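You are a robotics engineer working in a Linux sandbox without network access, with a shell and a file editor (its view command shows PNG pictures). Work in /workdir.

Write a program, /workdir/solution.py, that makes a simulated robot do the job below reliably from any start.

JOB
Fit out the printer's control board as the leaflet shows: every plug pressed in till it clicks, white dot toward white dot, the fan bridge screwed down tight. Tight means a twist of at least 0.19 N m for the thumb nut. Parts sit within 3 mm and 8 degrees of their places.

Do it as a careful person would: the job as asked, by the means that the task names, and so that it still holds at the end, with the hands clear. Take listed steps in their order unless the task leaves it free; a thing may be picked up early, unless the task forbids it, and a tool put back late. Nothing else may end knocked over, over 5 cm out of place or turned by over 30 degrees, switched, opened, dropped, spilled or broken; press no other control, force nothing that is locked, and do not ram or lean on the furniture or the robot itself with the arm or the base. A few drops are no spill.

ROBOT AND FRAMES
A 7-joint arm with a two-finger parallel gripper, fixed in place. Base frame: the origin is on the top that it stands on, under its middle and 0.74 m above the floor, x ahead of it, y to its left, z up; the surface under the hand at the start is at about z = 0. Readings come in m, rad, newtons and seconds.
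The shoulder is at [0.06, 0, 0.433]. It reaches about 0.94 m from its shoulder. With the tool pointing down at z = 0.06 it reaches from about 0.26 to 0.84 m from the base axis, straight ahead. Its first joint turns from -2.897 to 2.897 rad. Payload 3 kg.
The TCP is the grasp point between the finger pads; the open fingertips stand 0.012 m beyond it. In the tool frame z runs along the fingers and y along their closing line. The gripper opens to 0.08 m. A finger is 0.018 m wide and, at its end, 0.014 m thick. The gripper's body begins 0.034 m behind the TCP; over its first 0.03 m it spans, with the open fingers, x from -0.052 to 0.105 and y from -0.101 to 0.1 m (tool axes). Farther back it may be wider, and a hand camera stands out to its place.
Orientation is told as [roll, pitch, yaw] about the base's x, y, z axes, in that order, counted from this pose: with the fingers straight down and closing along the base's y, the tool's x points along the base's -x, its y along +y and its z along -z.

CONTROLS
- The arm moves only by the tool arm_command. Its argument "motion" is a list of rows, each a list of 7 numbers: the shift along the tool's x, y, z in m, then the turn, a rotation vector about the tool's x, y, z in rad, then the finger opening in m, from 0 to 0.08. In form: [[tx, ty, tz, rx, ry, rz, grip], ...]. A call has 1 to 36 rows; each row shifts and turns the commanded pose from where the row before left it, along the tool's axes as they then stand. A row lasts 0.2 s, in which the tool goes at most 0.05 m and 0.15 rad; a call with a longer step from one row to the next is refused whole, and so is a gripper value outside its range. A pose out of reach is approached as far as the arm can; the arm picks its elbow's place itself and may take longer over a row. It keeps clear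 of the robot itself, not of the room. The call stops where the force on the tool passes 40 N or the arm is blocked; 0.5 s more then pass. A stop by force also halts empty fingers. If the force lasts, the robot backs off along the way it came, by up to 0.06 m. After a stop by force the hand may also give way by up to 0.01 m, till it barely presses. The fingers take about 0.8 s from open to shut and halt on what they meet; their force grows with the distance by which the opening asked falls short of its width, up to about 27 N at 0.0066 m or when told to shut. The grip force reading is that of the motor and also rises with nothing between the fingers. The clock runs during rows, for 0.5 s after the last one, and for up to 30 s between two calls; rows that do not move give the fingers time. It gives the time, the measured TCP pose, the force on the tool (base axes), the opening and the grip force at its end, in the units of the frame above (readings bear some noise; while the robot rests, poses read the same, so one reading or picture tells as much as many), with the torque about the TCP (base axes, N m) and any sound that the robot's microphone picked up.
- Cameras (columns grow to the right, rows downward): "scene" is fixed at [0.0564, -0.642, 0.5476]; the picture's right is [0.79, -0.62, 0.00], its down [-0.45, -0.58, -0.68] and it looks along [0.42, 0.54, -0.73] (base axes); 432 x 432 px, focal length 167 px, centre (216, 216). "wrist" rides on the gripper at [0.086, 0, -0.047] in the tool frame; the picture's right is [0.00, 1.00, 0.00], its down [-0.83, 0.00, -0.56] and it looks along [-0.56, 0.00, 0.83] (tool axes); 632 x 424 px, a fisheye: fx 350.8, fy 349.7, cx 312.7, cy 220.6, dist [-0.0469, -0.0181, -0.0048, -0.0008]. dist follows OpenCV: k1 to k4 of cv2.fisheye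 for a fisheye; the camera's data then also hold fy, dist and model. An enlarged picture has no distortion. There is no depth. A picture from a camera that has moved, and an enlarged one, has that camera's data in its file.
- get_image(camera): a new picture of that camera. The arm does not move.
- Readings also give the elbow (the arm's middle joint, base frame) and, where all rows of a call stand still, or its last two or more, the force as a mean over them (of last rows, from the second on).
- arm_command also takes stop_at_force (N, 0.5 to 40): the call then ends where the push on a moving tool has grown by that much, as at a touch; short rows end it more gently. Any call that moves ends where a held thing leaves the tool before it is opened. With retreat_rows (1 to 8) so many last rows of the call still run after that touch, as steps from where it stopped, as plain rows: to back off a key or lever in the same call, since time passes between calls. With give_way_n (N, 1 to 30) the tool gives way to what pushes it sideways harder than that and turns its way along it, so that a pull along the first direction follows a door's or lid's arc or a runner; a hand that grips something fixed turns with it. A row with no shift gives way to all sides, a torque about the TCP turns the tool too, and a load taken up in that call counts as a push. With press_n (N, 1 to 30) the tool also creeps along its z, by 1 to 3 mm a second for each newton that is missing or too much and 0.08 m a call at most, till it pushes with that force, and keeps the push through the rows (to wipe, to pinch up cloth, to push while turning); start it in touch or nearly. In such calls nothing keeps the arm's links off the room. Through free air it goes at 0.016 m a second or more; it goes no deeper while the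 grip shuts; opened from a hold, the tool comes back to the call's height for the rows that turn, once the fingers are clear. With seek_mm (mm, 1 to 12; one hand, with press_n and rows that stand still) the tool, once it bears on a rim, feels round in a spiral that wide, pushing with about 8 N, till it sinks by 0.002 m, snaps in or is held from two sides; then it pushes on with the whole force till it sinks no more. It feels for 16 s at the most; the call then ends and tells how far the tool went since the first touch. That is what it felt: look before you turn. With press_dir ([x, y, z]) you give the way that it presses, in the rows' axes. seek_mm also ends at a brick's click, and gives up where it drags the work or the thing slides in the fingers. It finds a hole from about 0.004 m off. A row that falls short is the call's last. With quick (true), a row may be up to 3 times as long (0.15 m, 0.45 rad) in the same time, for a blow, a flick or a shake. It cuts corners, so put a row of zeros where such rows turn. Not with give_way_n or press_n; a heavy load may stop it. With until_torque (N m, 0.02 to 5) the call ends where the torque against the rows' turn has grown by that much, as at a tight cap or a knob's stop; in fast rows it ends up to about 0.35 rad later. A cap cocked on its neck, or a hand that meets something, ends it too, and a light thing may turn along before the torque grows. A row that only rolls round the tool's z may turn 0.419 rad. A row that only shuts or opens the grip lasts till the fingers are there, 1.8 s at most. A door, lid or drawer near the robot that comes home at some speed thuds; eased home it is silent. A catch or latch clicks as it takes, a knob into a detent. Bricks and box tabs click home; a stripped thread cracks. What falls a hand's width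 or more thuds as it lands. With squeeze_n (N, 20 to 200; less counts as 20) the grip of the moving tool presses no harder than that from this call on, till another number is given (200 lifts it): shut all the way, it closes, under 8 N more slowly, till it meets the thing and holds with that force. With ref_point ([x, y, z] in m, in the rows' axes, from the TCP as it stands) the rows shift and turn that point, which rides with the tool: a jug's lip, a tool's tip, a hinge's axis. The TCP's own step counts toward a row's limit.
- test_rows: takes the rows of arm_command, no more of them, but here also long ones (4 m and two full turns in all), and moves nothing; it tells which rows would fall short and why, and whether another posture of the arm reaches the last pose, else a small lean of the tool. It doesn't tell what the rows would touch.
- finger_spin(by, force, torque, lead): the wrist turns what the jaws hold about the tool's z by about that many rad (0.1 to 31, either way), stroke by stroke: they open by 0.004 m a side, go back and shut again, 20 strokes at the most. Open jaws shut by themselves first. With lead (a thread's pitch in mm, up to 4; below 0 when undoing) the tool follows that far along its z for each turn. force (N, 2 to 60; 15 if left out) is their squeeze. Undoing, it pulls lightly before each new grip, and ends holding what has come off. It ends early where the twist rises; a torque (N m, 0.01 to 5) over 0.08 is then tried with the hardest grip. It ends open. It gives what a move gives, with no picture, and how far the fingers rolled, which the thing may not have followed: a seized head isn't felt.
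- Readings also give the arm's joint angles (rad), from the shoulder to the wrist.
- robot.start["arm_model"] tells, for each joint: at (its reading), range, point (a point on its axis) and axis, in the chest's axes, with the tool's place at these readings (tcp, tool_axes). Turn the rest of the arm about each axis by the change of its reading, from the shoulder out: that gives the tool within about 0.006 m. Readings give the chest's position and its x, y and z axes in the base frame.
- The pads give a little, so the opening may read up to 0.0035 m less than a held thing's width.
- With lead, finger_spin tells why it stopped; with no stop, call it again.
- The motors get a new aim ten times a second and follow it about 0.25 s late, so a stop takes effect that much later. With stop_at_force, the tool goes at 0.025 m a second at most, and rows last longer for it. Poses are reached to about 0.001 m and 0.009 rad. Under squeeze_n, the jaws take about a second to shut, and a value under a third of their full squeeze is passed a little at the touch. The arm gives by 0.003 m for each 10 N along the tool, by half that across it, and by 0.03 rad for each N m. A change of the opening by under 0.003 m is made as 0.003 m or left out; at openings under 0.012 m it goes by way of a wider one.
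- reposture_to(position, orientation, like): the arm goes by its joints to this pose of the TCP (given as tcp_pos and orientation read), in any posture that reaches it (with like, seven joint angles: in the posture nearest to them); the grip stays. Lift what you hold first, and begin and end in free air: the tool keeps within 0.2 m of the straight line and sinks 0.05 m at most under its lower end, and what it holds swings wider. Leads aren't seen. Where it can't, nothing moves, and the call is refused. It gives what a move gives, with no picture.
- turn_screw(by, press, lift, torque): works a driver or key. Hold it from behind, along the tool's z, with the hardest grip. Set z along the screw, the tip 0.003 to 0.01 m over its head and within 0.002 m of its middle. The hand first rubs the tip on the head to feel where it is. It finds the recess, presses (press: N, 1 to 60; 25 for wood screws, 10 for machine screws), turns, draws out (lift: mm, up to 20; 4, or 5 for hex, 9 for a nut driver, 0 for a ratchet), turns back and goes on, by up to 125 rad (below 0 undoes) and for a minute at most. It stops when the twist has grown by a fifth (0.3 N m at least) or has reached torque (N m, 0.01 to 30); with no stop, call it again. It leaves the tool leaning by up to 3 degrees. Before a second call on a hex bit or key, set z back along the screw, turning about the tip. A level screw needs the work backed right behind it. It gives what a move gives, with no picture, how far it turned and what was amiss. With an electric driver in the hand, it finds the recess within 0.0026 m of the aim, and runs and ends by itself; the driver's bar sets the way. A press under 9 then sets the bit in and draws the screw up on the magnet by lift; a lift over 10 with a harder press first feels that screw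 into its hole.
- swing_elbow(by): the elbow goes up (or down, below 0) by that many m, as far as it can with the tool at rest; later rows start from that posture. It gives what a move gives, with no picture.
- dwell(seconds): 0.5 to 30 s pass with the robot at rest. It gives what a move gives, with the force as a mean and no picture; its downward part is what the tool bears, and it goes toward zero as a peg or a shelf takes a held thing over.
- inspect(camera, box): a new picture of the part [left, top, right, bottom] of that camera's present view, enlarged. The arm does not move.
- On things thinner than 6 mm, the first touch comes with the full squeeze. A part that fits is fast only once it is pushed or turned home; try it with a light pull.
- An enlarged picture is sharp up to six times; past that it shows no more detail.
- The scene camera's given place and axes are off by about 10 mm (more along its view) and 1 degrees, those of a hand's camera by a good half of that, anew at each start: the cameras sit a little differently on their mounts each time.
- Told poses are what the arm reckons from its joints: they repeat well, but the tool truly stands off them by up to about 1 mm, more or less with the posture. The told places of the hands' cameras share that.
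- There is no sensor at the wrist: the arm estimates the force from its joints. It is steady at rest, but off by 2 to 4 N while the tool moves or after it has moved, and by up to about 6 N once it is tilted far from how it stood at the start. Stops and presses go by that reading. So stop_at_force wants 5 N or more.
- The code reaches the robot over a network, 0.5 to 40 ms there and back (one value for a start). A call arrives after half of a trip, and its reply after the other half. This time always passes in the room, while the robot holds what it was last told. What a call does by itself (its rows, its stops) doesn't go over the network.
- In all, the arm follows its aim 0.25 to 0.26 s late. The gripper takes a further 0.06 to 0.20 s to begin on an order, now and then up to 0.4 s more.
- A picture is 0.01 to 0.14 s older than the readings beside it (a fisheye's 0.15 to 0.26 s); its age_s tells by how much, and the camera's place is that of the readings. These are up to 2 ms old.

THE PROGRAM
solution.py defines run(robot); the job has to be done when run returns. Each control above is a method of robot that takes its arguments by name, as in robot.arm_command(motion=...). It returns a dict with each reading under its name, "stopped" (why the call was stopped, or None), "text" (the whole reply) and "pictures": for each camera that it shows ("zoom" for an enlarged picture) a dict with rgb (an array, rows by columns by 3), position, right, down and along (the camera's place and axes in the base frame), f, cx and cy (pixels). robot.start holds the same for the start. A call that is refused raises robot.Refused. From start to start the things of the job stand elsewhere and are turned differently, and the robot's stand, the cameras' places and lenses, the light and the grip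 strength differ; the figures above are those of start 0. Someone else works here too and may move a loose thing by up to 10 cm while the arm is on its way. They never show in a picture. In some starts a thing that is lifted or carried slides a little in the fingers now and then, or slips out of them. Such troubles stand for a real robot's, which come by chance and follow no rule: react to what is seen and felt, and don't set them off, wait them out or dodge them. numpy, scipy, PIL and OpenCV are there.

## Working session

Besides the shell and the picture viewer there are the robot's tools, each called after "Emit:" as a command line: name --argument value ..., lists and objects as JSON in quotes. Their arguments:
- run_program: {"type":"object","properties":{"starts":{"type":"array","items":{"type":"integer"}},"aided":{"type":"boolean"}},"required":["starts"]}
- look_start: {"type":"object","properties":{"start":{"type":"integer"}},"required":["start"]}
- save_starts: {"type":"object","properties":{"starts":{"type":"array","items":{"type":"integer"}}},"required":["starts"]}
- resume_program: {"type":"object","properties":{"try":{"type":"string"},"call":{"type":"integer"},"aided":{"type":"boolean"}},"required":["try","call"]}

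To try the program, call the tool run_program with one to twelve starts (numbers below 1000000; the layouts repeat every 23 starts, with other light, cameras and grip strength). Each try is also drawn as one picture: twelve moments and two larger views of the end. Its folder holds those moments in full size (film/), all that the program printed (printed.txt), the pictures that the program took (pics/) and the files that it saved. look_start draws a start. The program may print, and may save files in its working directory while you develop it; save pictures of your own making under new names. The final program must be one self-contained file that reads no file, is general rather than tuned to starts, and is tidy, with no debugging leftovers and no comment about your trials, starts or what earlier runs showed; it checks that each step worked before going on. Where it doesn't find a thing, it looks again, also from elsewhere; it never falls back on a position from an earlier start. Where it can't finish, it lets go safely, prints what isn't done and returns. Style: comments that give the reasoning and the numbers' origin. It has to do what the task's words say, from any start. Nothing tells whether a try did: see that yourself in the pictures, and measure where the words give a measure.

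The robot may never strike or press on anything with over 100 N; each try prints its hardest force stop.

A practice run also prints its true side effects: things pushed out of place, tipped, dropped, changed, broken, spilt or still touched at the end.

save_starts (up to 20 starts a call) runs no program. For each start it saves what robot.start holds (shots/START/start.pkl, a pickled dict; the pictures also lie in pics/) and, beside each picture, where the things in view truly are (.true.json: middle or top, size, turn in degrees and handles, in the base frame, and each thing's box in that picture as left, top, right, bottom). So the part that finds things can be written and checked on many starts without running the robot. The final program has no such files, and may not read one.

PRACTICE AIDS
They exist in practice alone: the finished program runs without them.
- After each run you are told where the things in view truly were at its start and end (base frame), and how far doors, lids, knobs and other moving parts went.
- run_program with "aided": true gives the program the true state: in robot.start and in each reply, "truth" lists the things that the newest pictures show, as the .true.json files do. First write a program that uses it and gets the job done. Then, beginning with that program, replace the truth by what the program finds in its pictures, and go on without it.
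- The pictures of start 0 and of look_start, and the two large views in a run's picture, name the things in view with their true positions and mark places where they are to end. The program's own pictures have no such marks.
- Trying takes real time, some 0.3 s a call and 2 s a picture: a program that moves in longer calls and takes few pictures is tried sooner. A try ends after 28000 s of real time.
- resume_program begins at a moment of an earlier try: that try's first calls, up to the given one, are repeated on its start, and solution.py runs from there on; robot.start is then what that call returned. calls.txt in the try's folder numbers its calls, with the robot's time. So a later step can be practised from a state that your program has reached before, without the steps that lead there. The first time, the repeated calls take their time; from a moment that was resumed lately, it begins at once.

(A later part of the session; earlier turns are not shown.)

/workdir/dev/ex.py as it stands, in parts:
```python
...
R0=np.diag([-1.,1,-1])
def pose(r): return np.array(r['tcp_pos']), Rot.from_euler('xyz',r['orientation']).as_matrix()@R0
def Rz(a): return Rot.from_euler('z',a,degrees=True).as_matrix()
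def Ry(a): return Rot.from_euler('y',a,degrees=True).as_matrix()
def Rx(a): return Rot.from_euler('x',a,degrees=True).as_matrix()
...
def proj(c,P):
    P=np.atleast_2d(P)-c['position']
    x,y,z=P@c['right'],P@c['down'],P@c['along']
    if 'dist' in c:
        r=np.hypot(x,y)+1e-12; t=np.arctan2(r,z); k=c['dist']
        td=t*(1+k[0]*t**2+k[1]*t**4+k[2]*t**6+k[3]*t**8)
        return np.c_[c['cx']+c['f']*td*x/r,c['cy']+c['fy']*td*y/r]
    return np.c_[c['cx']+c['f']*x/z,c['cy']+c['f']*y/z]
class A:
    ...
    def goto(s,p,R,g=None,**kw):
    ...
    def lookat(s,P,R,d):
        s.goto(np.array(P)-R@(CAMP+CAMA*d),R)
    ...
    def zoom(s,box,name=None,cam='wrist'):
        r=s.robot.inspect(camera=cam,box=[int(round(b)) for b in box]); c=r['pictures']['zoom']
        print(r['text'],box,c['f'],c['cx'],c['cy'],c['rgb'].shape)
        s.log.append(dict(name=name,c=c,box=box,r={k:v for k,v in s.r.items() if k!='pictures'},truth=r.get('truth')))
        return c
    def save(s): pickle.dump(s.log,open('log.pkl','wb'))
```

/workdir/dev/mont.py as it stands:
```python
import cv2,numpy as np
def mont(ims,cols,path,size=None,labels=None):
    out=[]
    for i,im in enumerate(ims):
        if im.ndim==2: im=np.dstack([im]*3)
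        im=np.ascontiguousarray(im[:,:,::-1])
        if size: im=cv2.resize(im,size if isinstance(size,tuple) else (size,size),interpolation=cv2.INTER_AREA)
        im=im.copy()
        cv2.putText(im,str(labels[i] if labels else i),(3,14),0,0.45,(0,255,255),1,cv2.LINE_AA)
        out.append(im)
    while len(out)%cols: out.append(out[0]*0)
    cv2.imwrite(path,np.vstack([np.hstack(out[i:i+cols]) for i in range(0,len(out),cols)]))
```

View /workdir/pics/a.jpg

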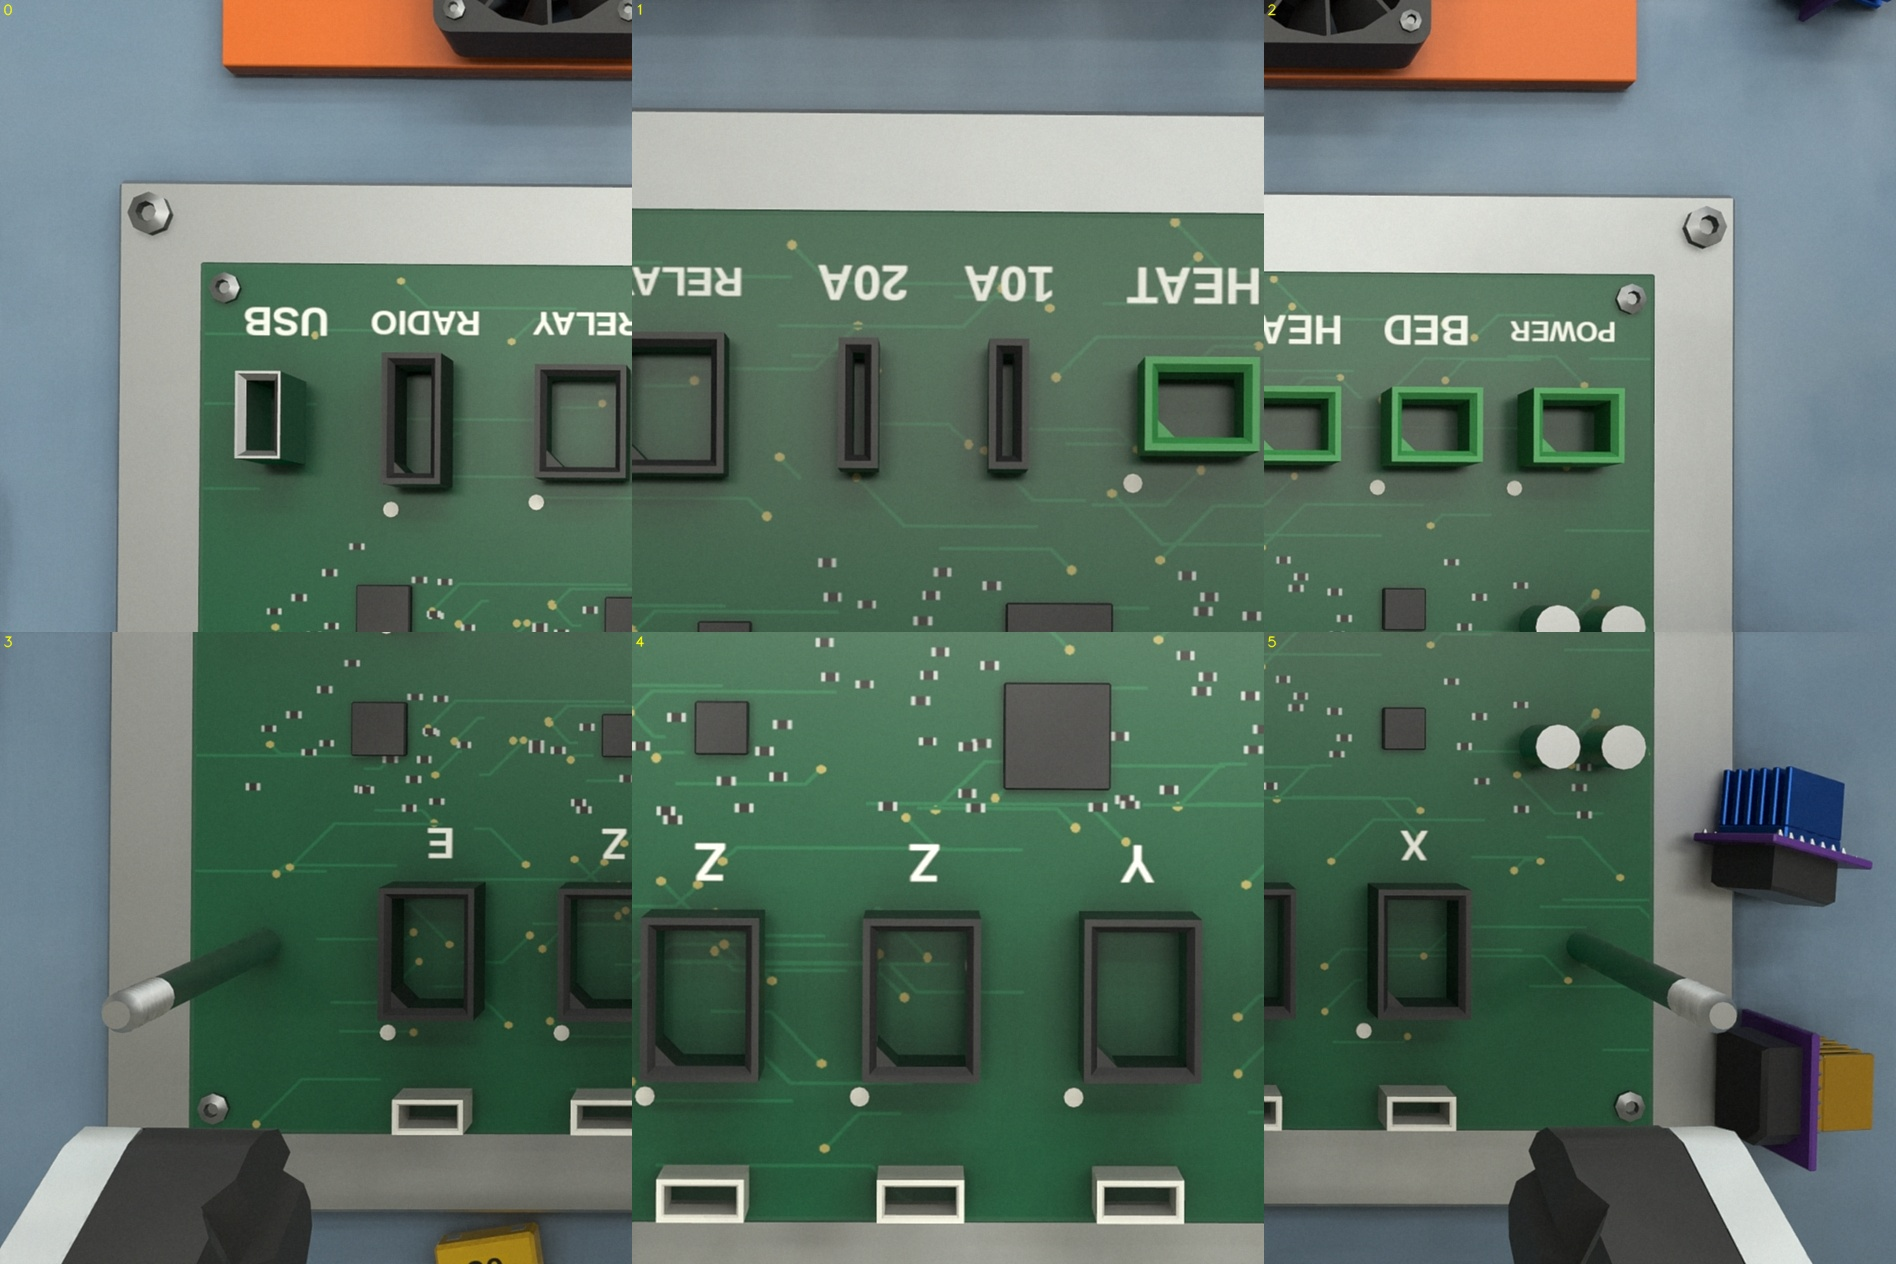

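View /workdir/pics/b.jpg

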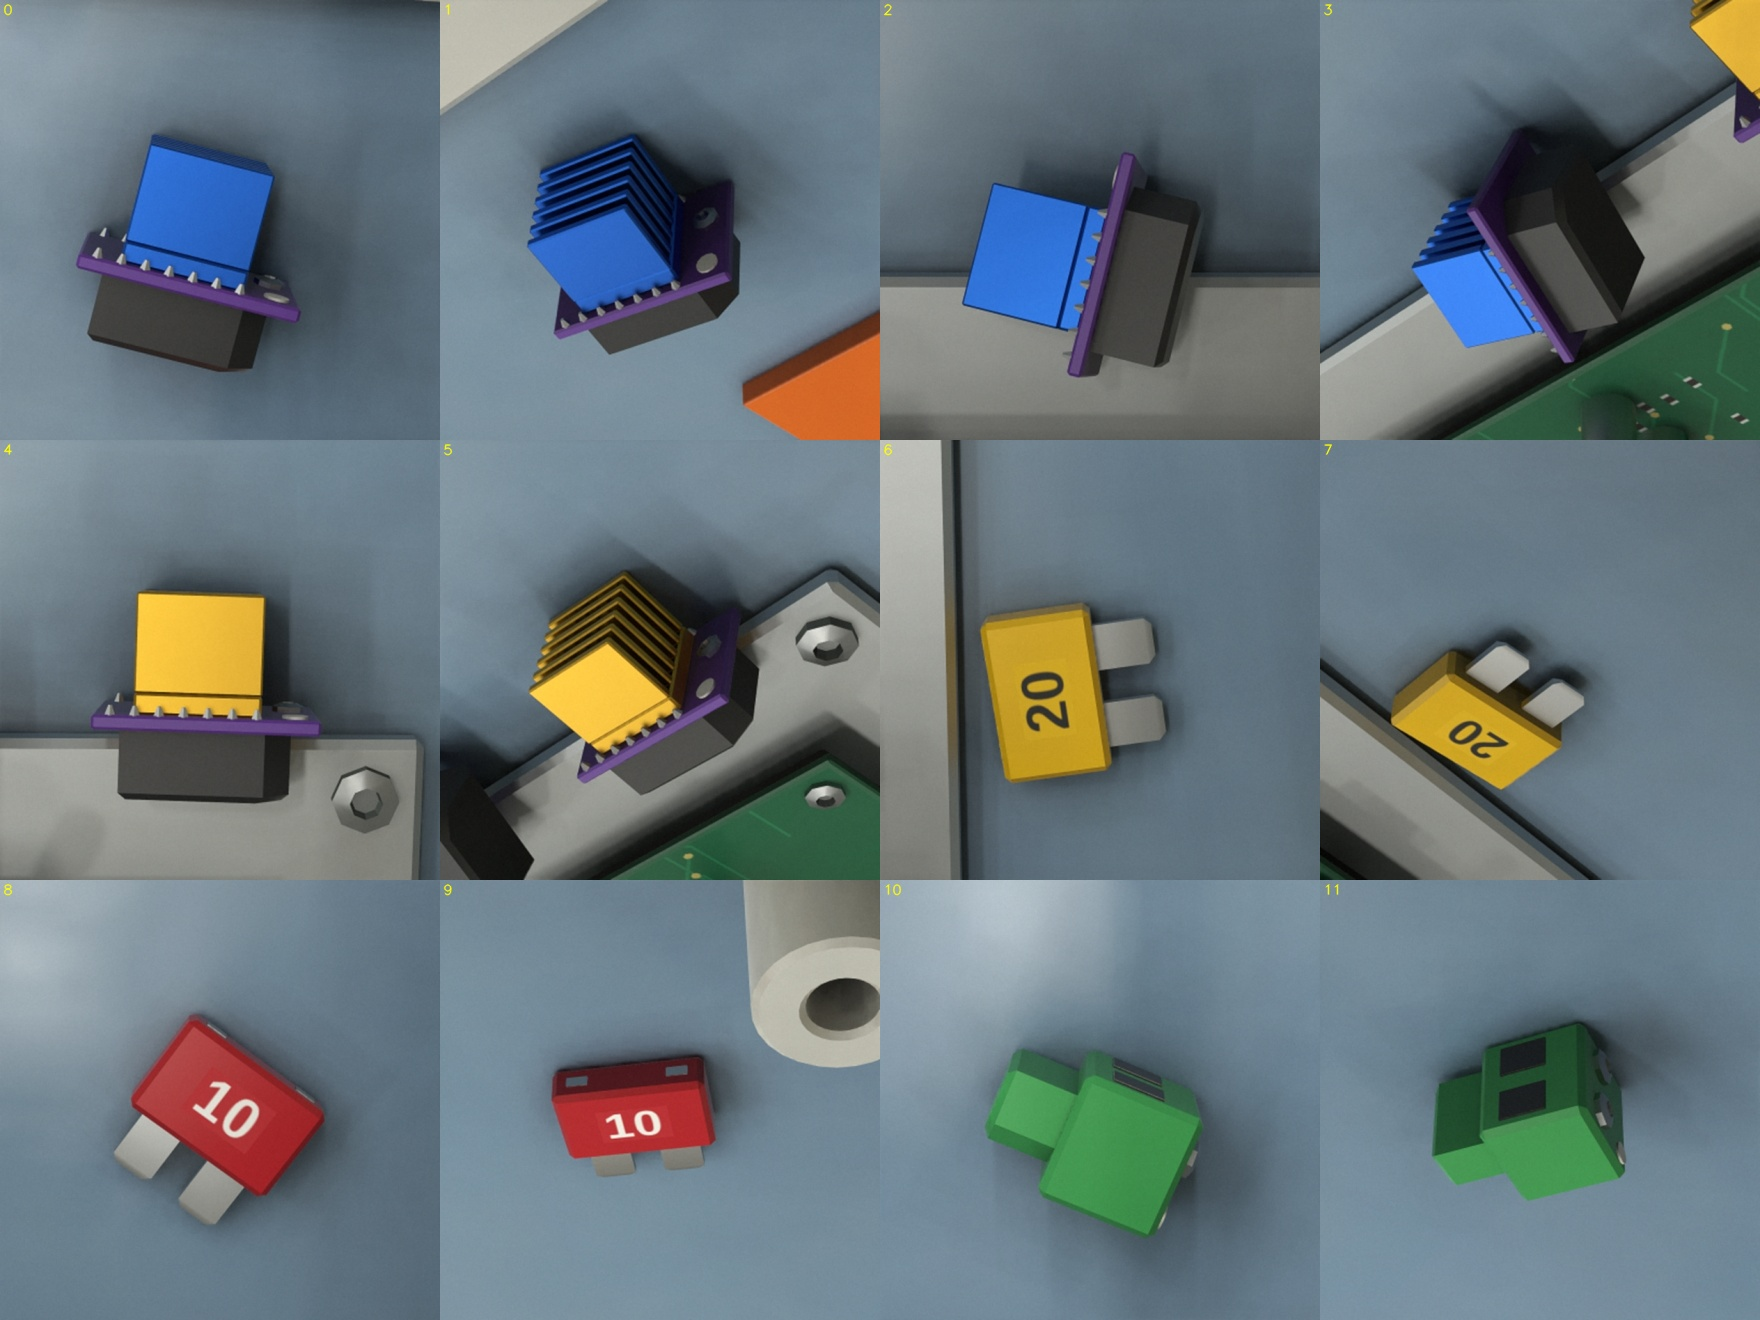

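View /workdir/pics/c.jpg

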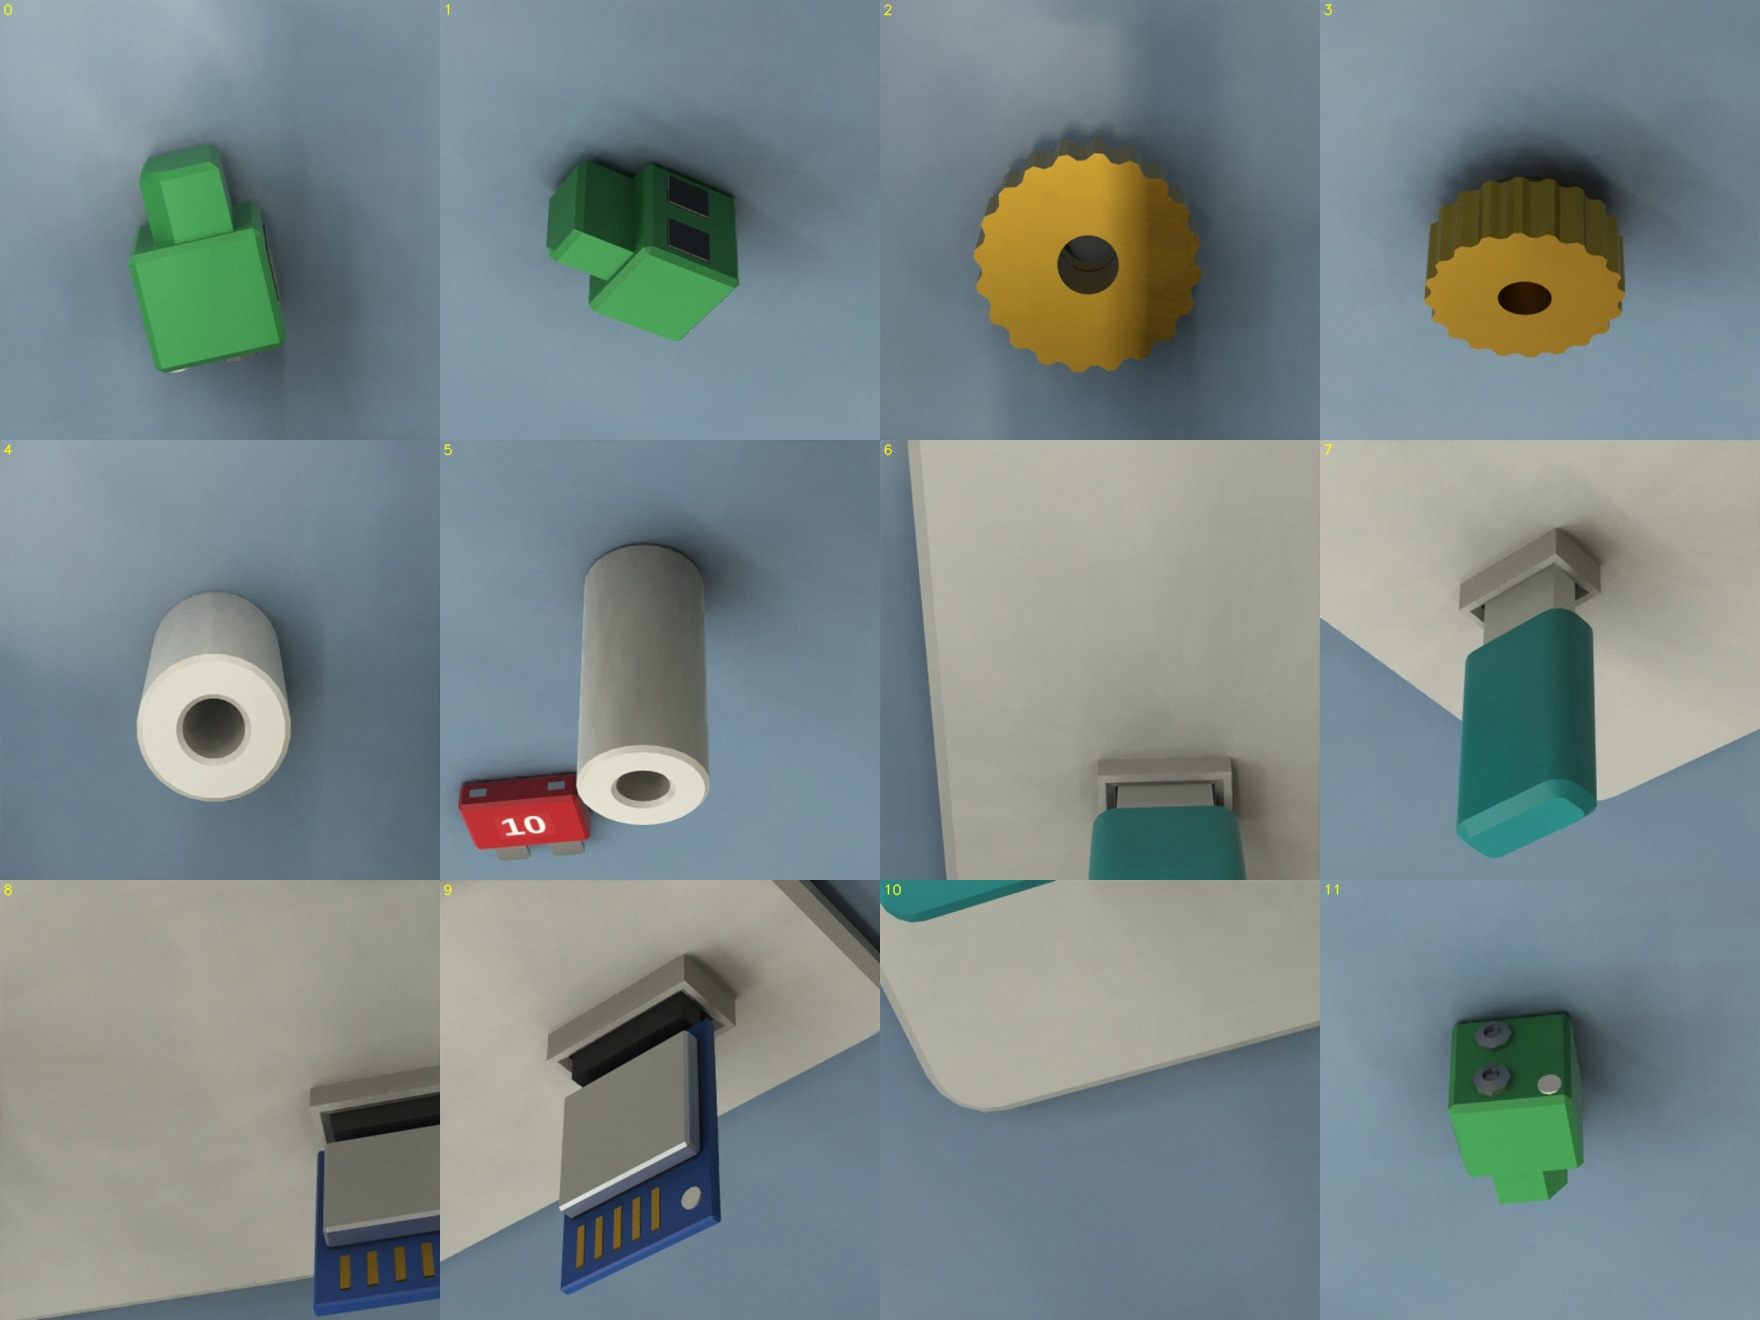

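```bash
cd /workdir; python3 -c "
import json,numpy as np
ab={'fan bridge':'BR','white spacer':'sp','blue motor driver':'b','gold motor driver':'G','green terminal plug':'g','red fuse':'r','yellow fuse':'y','orange relay':'R','wireless module':'W','teal firmware stick':'S','thumb nut':'n'}
for i in range(23):
    t=json.load(open(f'shots/{i}/pics/000_scene.true.json'))['things']
    t2=json.load(open(f'shots/{i}/pics/000_wrist.true.json'))['things']
    for x in t2:
        if not any(y['centre']==x['centre'] for y in t): t.append(x)
    print(i,' '.join('%s:%d/%d/r%d'%(ab.get(x['name'],x['name']),x['tilt'],x['centre'][2]*1000,np.hypot(*x['centre'][:2])*100) for x in t))
"
cat > solution.py <<'EOF'
import sys; sys.path.insert(0,'/workdir/dev')
from ex import *
def run(robot):
    a=A(robot)
    c=robot.start['pictures']['scene']
    P=np.array([0.27,-0.37,0.45])
    for yaw,g in ((52,0.08),(7,0.08),(-38,0.02),(-83,0.02),(-128,0.0)):
        a.goto(P,Rz(yaw)@R0,g)
        u=proj(c,P+[0,0,0.04])[0]
        a.zoom([u[0]-80,max(0,u[1]-80),u[0]+80,u[1]+80],'hand','scene')
    P=c['position']+0.36*c['along']
    for yaw,g in ((90,0.02),(0,0.03)):
        z=c['down']; x=c['right'] if yaw else -c['along']
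        R=np.array([x,np.cross(z,x),z]).T
        R=Rot.from_matrix(R).as_matrix()
        a.goto(P+0.06*z,R,g)
        a.zoom([216-65,216-75,216+65,216+55],'hand2','scene')
        u=proj(c,pose(a.r)[0]-0.015*z)[0]
        a.zoom([u[0]-25,u[1]-25,u[0]+25,u[1]+25],'hand2','scene')
    a.save()
EOF
```

```text
0 BR:0/7/r50 sp:0/17/r41 sp:0/17/r67 b:96/8/r35 b:100/11/r38 b:96/8/r29 b:96/14/r26 G:100/9/r39 g:90/8/r52 g:90/8/r86 g:90/8/r64 r:90/3/r70 y:90/3/r59 R:90/9/r24 W:0/26/r84 S:0/27/r80
1 BR:0/7/r42 sp:0/17/r46 sp:0/17/r57 b:96/8/r37 b:96/8/r62 b:96/12/r44 b:96/8/r27 G:96/8/r52 g:90/8/r67 g:90/8/r87 g:90/8/r56 r:90/3/r50 y:90/9/r79 R:90/9/r60 W:0/26/r88 S:0/27/r83
2 BR:0/7/r45 sp:0/17/r59 sp:0/17/r65 b:96/8/r38 b:96/8/r52 b:96/8/r50 b:96/8/r24 G:96/8/r47 g:90/8/r67 g:90/8/r63 g:90/8/r76 r:106/5/r84 y:90/3/r64 R:90/9/r21 W:0/26/r82 S:0/27/r78
3 BR:0/7/r41 sp:0/17/r40 sp:0/17/r66 b:96/12/r53 b:96/8/r35 b:96/8/r46 b:96/8/r43 G:96/12/r42 g:90/8/r54 g:90/12/r64 g:90/14/r69 r:90/9/r62 y:90/3/r82 R:90/9/r29 W:0/26/r79 S:0/27/r74
4 BR:0/7/r46 sp:0/17/r25 sp:0/17/r74 b:96/8/r42 b:96/8/r51 b:96/8/r41 b:96/8/r47 G:96/8/r23 g:90/8/r50 g:90/8/r75 g:90/8/r67 r:90/3/r81 y:90/3/r62 R:90/9/r38 W:0/26/r86 S:0/27/r81
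5 BR:0/7/r56 sp:0/17/r71 sp:0/17/r26 b:96/8/r83 b:96/8/r63 b:96/8/r85 b:77/9/r64 G:96/8/r71 g:90/8/r35 g:90/8/r45 g:90/8/r24 r:90/3/r44 y:90/3/r43 R:90/9/r49 W:0/26/r33 S:0/27/r30
6 BR:0/7/r35 sp:0/17/r47 sp:0/17/r71 b:96/8/r43 b:96/8/r32 b:96/8/r37 b:96/8/r28 G:114/11/r35 g:90/8/r83 g:90/8/r54 g:90/8/r69 r:90/7/r53 y:90/3/r60 R:90/9/r40 W:0/26/r78 S:0/27/r73
7 BR:0/7/r40 sp:0/17/r40 sp:0/17/r68 b:99/15/r32 b:96/8/r24 b:96/8/r43 b:96/14/r29 G:71/9/r51 g:70/9/r66 g:90/14/r84 g:90/8/r76 r:90/3/r64 y:90/3/r60 R:90/12/r33 W:0/26/r85 S:0/27/r81
8 BR:0/7/r62 sp:0/17/r36 sp:0/17/r90 b:96/8/r51 b:96/8/r34 b:96/8/r40 b:96/8/r47 G:96/8/r20 g:90/8/r60 g:90/8/r71 g:90/8/r71 r:90/3/r61 y:90/3/r47 R:90/9/r36 W:0/26/r79 S:0/27/r76
9 BR:0/7/r53 sp:0/17/r38 sp:0/17/r63 b:96/8/r36 b:96/8/r47 b:96/8/r41 b:114/11/r37 G:96/8/r33 g:90/8/r71 g:90/12/r63 g:90/8/r64 r:90/3/r42 y:90/3/r80 R:90/15/r24 W:0/26/r86 S:0/27/r82
10 BR:0/7/r44 sp:0/17/r57 sp:0/17/r75 b:96/8/r48 b:96/8/r34 b:68/11/r56 G:96/8/r33 g:90/8/r65 g:90/8/r67 g:90/8/r64 r:90/9/r68 y:90/7/r49 R:90/9/r22 W:0/26/r79 S:0/27/r74 n:0/7/r47
11 BR:0/7/r54 sp:0/17/r40 sp:0/17/r63 b:72/13/r33 b:96/8/r49 b:96/8/r37 b:96/8/r46 G:96/8/r53 g:90/8/r67 g:90/12/r69 g:90/8/r79 r:90/3/r73 y:90/3/r84 R:90/11/r66 W:0/26/r90 S:0/27/r86
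12 BR:0/7/r70 sp:0/17/r73 sp:0/17/r58 b:96/8/r82 b:99/15/r76 b:96/8/r78 G:96/8/r72 g:90/8/r52 g:90/14/r34 g:90/12/r43 r:90/3/r42 y:90/3/r59 R:90/9/r77 W:0/26/r24 S:0/27/r30 n:0/7/r82
13 BR:0/7/r52 sp:0/17/r58 sp:0/17/r67 b:88/11/r71 b:96/8/r86 b:88/12/r83 b:96/8/r57 G:96/8/r70 g:90/8/r34 g:90/8/r42 g:90/8/r41 r:90/7/r44 y:90/9/r39 R:90/9/r69 W:0/26/r36 S:0/27/r29
14 BR:0/7/r33 sp:0/17/r67 sp:0/17/r35 b:96/8/r72 b:96/8/r85 b:96/14/r70 b:96/8/r57 G:96/8/r53 g:90/14/r27 g:90/8/r16 g:90/8/r33 r:90/7/r44 y:90/3/r42 R:90/9/r50 W:0/26/r31 S:0/27/r25
15 BR:0/7/r52 sp:0/17/r79 sp:0/17/r28 b:96/8/r77 b:105/13/r69 b:96/8/r47 b:96/8/r87 G:104/11/r76 g:90/8/r41 g:90/8/r44 g:90/8/r47 r:90/7/r44 y:90/3/r52 R:90/9/r69 W:0/26/r33 S:0/27/r29
16 BR:0/7/r46 sp:0/17/r62 sp:0/17/r30 b:96/8/r58 b:96/14/r71 b:88/12/r62 b:66/10/r65 G:96/8/r45 g:90/8/r29 g:90/8/r19 g:90/14/r40 r:90/3/r25 y:90/9/r36 R:90/9/r45 W:0/26/r36 S:0/27/r30
17 BR:0/7/r59 sp:0/17/r57 sp:0/17/r56 b:96/8/r70 b:96/8/r76 b:96/8/r75 b:96/8/r58 G:96/8/r86 g:90/8/r57 g:90/8/r68 g:90/14/r40 r:90/3/r57 y:90/3/r27 R:90/9/r85 W:0/26/r34 S:0/27/r33
18 BR:0/7/r64 sp:0/17/r66 sp:0/17/r77 b:101/11/r44 b:96/14/r38 b:96/8/r44 b:96/8/r42 G:96/8/r33 g:90/8/r88 g:90/8/r78 g:90/14/r90 r:90/9/r78 y:90/3/r70 R:83/12/r72 W:0/26/r90 S:0/27/r85
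19 BR:0/7/r51 sp:0/17/r68 sp:0/17/r48 b:44/12/r50 b:96/8/r53 b:96/8/r30 b:0/18/r19 G:96/8/r49 g:90/10/r37 g:90/8/r62 g:90/12/r55 y:90/3/r86 R:90/9/r34 W:0/26/r82 S:0/27/r79 n:0/7/r40
20 BR:0/7/r61 sp:0/17/r62 sp:0/17/r37 b:96/8/r71 b:96/8/r78 b:96/8/r57 g:90/8/r53 g:90/8/r25 g:90/8/r47 r:90/3/r31 y:90/3/r58 R:90/9/r71 W:0/26/r28 S:0/27/r34 n:0/7/r78 n:0/7/r71
21 BR:0/7/r46 sp:0/17/r40 sp:0/17/r58 b:96/8/r50 b:96/8/r30 b:96/8/r31 b:96/8/r31 G:96/8/r34 g:90/8/r69 g:90/8/r75 g:90/14/r71 r:90/7/r48 y:90/3/r74 R:90/9/r54 W:0/26/r85 S:0/27/r80
22 BR:0/7/r50 sp:0/17/r30 sp:0/17/r76 b:96/8/r51 b:96/8/r36 b:96/8/r30 b:96/8/r43 G:96/12/r39 g:90/8/r88 g:90/14/r78 g:90/8/r75 r:90/3/r60 y:75/5/r59 R:90/11/r54 W:0/26/r83 S:0/27/r80
```

Emit:
run_program --starts '[0]' --aided true

```text
start 0: the program ran to its end; ended at 15 s after 16 calls; force stops 0; side effects: none; picture: runs/006_start0/film.png
truly, at the start (base frame, m): fan bridge middle [0.331, -0.376, 0.007], turned -45.0 degrees; white spacer middle [0.411, -0.045, 0.017], turned -120.0 degrees; white spacer middle [0.495, -0.465, 0.017], turned 52.0 degrees; blue motor driver middle [0.222, -0.271, 0.008], turned 120.0 degrees; blue motor driver middle [0.339, -0.178, 0.011], turned 153.0 degrees; blue motor driver middle [0.293, -0.046, 0.008], turned -70.0 degrees; blue motor driver middle [0.171, -0.203, 0.014], turned -59.0 degrees; gold motor driver middle [0.371, -0.142, 0.009], turned 135.0 degrees; green terminal plug middle [0.233, -0.466, 0.008], turned 148.0 degrees; green terminal plug middle [0.577, -0.649, 0.008], turned -82.0 degrees; green terminal plug middle [0.288, -0.58, 0.008], turned -158.0 degrees; red fuse middle [0.477, -0.518, 0.003], turned -81.0 degrees; yellow fuse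 middle [0.536, -0.25, 0.003], turned 57.0 degrees; orange relay middle [0.245, 0.028, 0.009], turned 149.0 degrees; wireless module middle [0.694, -0.477, 0.026], turned -50.0 degrees; teal firmware stick middle [0.625, -0.502, 0.027], turned -50.0 degrees
truly, at the end (base frame, m): fan bridge middle [0.331, -0.376, 0.007], turned -45.0 degrees; white spacer middle [0.495, -0.465, 0.017], turned 52.0 degrees; blue motor driver middle [0.222, -0.271, 0.008], turned 120.0 degrees; blue motor driver middle [0.171, -0.203, 0.014], turned -59.0 degrees; green terminal plug middle [0.233, -0.466, 0.008], turned 148.0 degrees; green terminal plug middle [0.577, -0.649, 0.008], turned -82.0 degrees; green terminal plug middle [0.288, -0.58, 0.008], turned -158.0 degrees; thumb nut middle [0.118, -0.389, 0.007], turned 56.0 degrees; thumb nut middle [0.33, -0.478, 0.007], turned 105.0 degrees; driver holder middle [0.157, -0.161, 0.006], turned -48.0 degrees
 2.428, -0.08, 1.103, -1.89] [0.4, -1.1, -0.8]
2.70 times; it has an f, cx and cy of its own [np.float64(136.66035315880612), np.float64(6.702870803049137), np.float64(296.6603531588061), np.float64(166.70287080304914)] 451.7 213.3 564.3 (432, 432, 3)
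goto [ 0.27 -0.37  0.45] err [ 0.2 -0.3  0.3] [1. 5. 5.] None [-0.977, -0.384, -0.07, 2.421, -0.033, 1.107, -1.155] [-1.0, 0.2, -0.1]
2.70 times; it has an f, cx and cy of its own [np.float64(136.66035315880612), np.float64(6.702870803049137), np.float64(296.6603531588061), np.float64(166.70287080304914)] 451.7 213.3 564.3 (432, 432, 3)
goto [ 0.27 -0.37  0.45] err [ 0.  -0.4 -1. ] [-2. -5.  0.] None [-1.077, -0.386, 0.019, 2.429, 0.01, 1.094, -0.4] [0.1, -1.8, 0.4]
2.70 times; it has an f, cx and cy of its own [np.float64(136.66035315880612), np.float64(6.702870803049137), np.float64(296.6603531588061), np.float64(166.70287080304914)] 451.7 213.3 564.3 (432, 432, 3)
goto [ 0.27 -0.37  0.45] err [-0.1 -0.3  0.8] [-3.  5. -1.] None [-1.213, -0.389, 0.148, 2.423, 0.056, 1.105, 0.349] [-2.1, -2.1, 0.1]
2.70 times; it has an f, cx and cy of its own [np.float64(136.66035315880612), np.float64(6.702870803049137), np.float64(296.6603531588061), np.float64(166.70287080304914)] 451.7 213.3 564.3 (432, 432, 3)
goto [ 0.27 -0.37  0.45] err [-0.2  0.7 -0.3] [ 4. -1.  0.] None [-1.344, -0.4, 0.265, 2.424, 0.117, 1.112, 1.082] [-1.1, -0.2, -0.4]
2.70 times; it has an f, cx and cy of its own [np.float64(136.66035315880612), np.float64(6.702870803049137), np.float64(296.6603531588061), np.float64(166.70287080304914)] 451.7 213.3 564.3 (432, 432, 3)
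goto [ 0.1799 -0.4837  0.2428] err [-0.1 -0.   0.2] [-3. -1.  1.] None [-2.822, -1.148, 1.957, 2.51, 1.187, 0.202, 2.07] [-1.9, -0.9, -0.1]
3.32 times; it has an f, cx and cy of its own [151, 141, 281, 271] 556.0 216.0 249.2 (432, 432, 3)
8.64 times; it has an f, cx and cy of its own [np.float64(190.96183611704097), np.float64(211.90428621482098), np.float64(240.96183611704097), np.float64(261.904286214821)] 1445.6 216.0 34.6 (432, 432, 3)
goto [ 0.1799 -0.4837  0.2428] err [-0.   0.2  0.6] [642. 827. 971.] None [-2.663, -1.621, 1.85, 2.475, 1.566, 0.644, 2.07] [-0.6, -0.4, -0.7]
3.32 times; it has an f, cx and cy of its own [151, 141, 281, 271] 556.0 216.0 249.2 (432, 432, 3)
8.64 times; it has an f, cx and cy of its own [np.float64(190.94127157929395), np.float64(211.71139835817735), np.float64(240.94127157929395), np.float64(261.71139835817735)] 1445.6 216.0 34.6 (432, 432, 3)
```

```bash
cd /workdir; sed -i "s/^        print(r\['text'\],box.*$//" dev/ex.py; python3 -c "
import sys; sys.path.insert(0,'dev')
from mont import *
import pickle
L=pickle.load(open('runs/006_start0/log.pkl','rb'))
mont([l['c']['rgb'] for l in L[:8]],4,'pics/a.jpg')
"
```

```text
(no output)
```

View /workdir/pics/a.jpg

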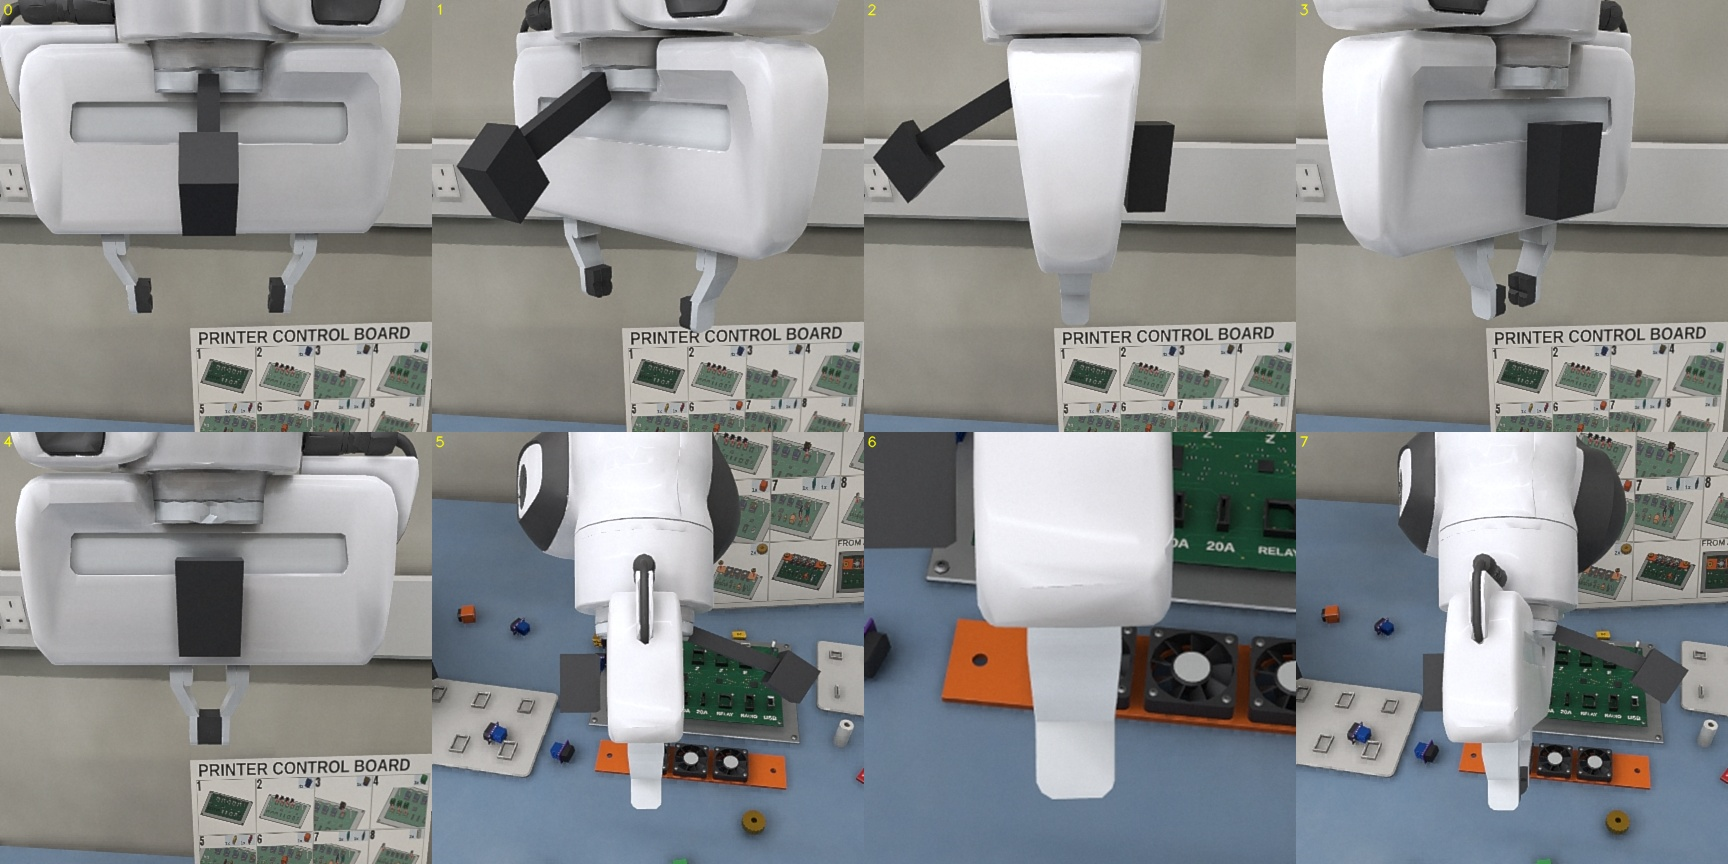

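```bash
cd /workdir
cat > dev/t_fk.py <<'EOF'
import sys; sys.path.insert(0,'dev')
from ex import *
np.set_printoptions(suppress=True,linewidth=200)
d=pickle.load(open('shots/0/start.pkl','rb')); m=d['arm_model']
def fk(q):
    p=np.array(m['tcp']); R=np.array(m['tool_axes']).T
    for i in range(6,-1,-1):
        a=np.array(m['axis'][i]); a/=np.linalg.norm(a); Q=Rot.from_rotvec(a*(q[i]-m['at'][i])).as_matrix()
        p=Q@(p-m['point'][i])+m['point'][i]; R=Q@R
    return p+[0,0,0.433],R
for f in ('005','006'):
  for l in pickle.load(open(f'runs/{f}_start0/log.pkl','rb'))[::3]:
    p,R=fk(l['r']['joint angles']); p1,R1=pose(l['r']); c=l['c']
    print(((p-p1)*1000).round(1),(Rot.from_matrix(R@R1.T).as_rotvec()*1000).round(1), (R1.T@(c['position']-p1)).round(4), (R1.T@c['along']).round(4))
# zero posture
P=np.array(m['point']+[m['tcp']]); A=np.array(m['axis']+m['tool_axes'])
for i in range(6,-1,-1):
    a=A[i]/np.linalg.norm(A[i]); Q=Rot.from_rotvec(-a*m['at'][i]).as_matrix()
    P[i+1:]=(P[i+1:]-P[i])@Q.T+P[i]; A[i+1:]=A[i+1:]@Q.T
print(P.round(4),A.round(4))
EOF
python3 dev/t_fk.py
cat > solution.py <<'EOF'
import sys,time; sys.path.insert(0,'/workdir/dev')
from ex import *
def run(robot):
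    a=A(robot)
    a.goto([0.36,-0.34,0.3],Rz(45)@R0)
    B=np.array([0.422,-0.288,0.008])
    for yaw,pit,rol,d in [(45,34,0,.33),(45,0,0,.33),(45,20,20,.33),(45,20,-20,.33),(0,20,0,.33),(-45,34,0,.33),(-45,0,0,.33),(-90,10,0,.33),(-135,34,0,.36),(-135,15,0,.36),(-45,30,0,.25),(45,30,0,.25),(90,20,0,.33)]:
        t=time.time()
        a.lookat(B,Rz(yaw)@Ry(pit)@Rx(rol)@R0,d)
        t1=time.time()
        a.zoom([312-140,220-140,312+140,220+140],'board')
        print(t1-t,time.time()-t1)
    for x in (-0.085,-0.03,0.03,0.085):
      for y in (-0.045,0.04):
        for yaw,pit in((45,5),(-45,10)):
          a.lookat(B+Rz(-45)@[x,y,0.005],Rz(yaw)@Ry(pit)@R0,0.2)
          a.zoom([312-70,220-70,312+70,220+70],'near')
    a.save()
EOF
```

```text
[0.1 0.2 0. ] [-0.4 -0.4 -0.4] [ 0.0856  0.0002 -0.0463] [-0.5621 -0.001   0.8271]
[0.5 0.  0.2] [-0.3 -2.3 -0.4] [ 0.0859  0.0003 -0.0466] [-0.5631 -0.0021  0.8264]
[0.5 0.  0.2] [-0.3 -2.3 -0.4] [ 0.086   0.0002 -0.0468] [-0.5632 -0.0022  0.8263]
[ 0.1 -0.1  0.2] [-0.4 -0.3 -1.2] [ 0.0859 -0.0005 -0.0466] [-0.564  -0.0007  0.8257]
[0.3 0.2 0.1] [ 0.9 -0.2  1.1] [ 0.0855 -0.0005 -0.047 ] [-0.5631  0.0005  0.8264]
[ 0.1 -0.1  0.2] [-0.3 -1.2 -0.5] [ 0.0855 -0.0006 -0.0467] [-0.5635 -0.0005  0.8261]
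[-0.1 -0.1  0.1] [ 0.8 -0.5  1.6] [ 0.0857 -0.0005 -0.0467] [-0.5632  0.0014  0.8264]
[-0.1 -0.1  0.4] [-0.4 -0.2 -0.4] [ 0.0857 -0.0003 -0.0469] [-0.5643 -0.0002  0.8255]
[-0.1  0.  -0.1] [-0.7 -1.2  1.7] [ 0.0856 -0.0006 -0.0463] [-0.5637  0.0016  0.826 ]
[ 0.1  0.8 -0.8] [0.7 0.7 0.8] [ 0.0859 -0.0007 -0.0465] [-0.5633  0.0003  0.8263]
[ 0.3 -0.2  0.8] [-1.4 -0.   0.6] [ 0.0859 -0.0003 -0.0467] [-0.5635 -0.0001  0.8261]
[-0.3 -0.  -0.3] [ 1.5  0.8 -1.1] [ 0.3458 -0.002  -0.0987] [-0.6778  0.0072  0.7352]
[ 0.2  0.1 -0.5] [ 0.3  0.6 -0.1] [-0.2442 -0.2452 -0.0951] [0.4834 0.4835 0.7298]
[-0.5 -0.1  0.1] [-1.5  0.1 -2.3] [ 0.0008  0.3599 -0.0593] [-0.0016 -1.     -0.002 ]
[[ 0.06    0.      0.    ]
 [ 0.06    0.      0.    ]
 [ 0.06    0.      0.316 ]
 [ 0.1425  0.      0.316 ]
 [ 0.0599  0.      0.7   ]
 [ 0.0599  0.      0.7   ]
 [-0.0281 -0.      0.8069]
 [-0.0281 -0.0001  0.9069]] [[ 0.      0.      1.    ]
 [-0.      1.      0.    ]
 [-0.      0.      1.    ]
 [-0.      1.     -0.    ]
 [-0.0001 -0.      1.    ]
 [-0.0001  1.      0.    ]
 [-0.0001  0.0001  1.    ]
 [ 1.      0.      0.0001]
 [-0.      1.     -0.0001]
 [-0.0001  0.0001  1.    ]]
```

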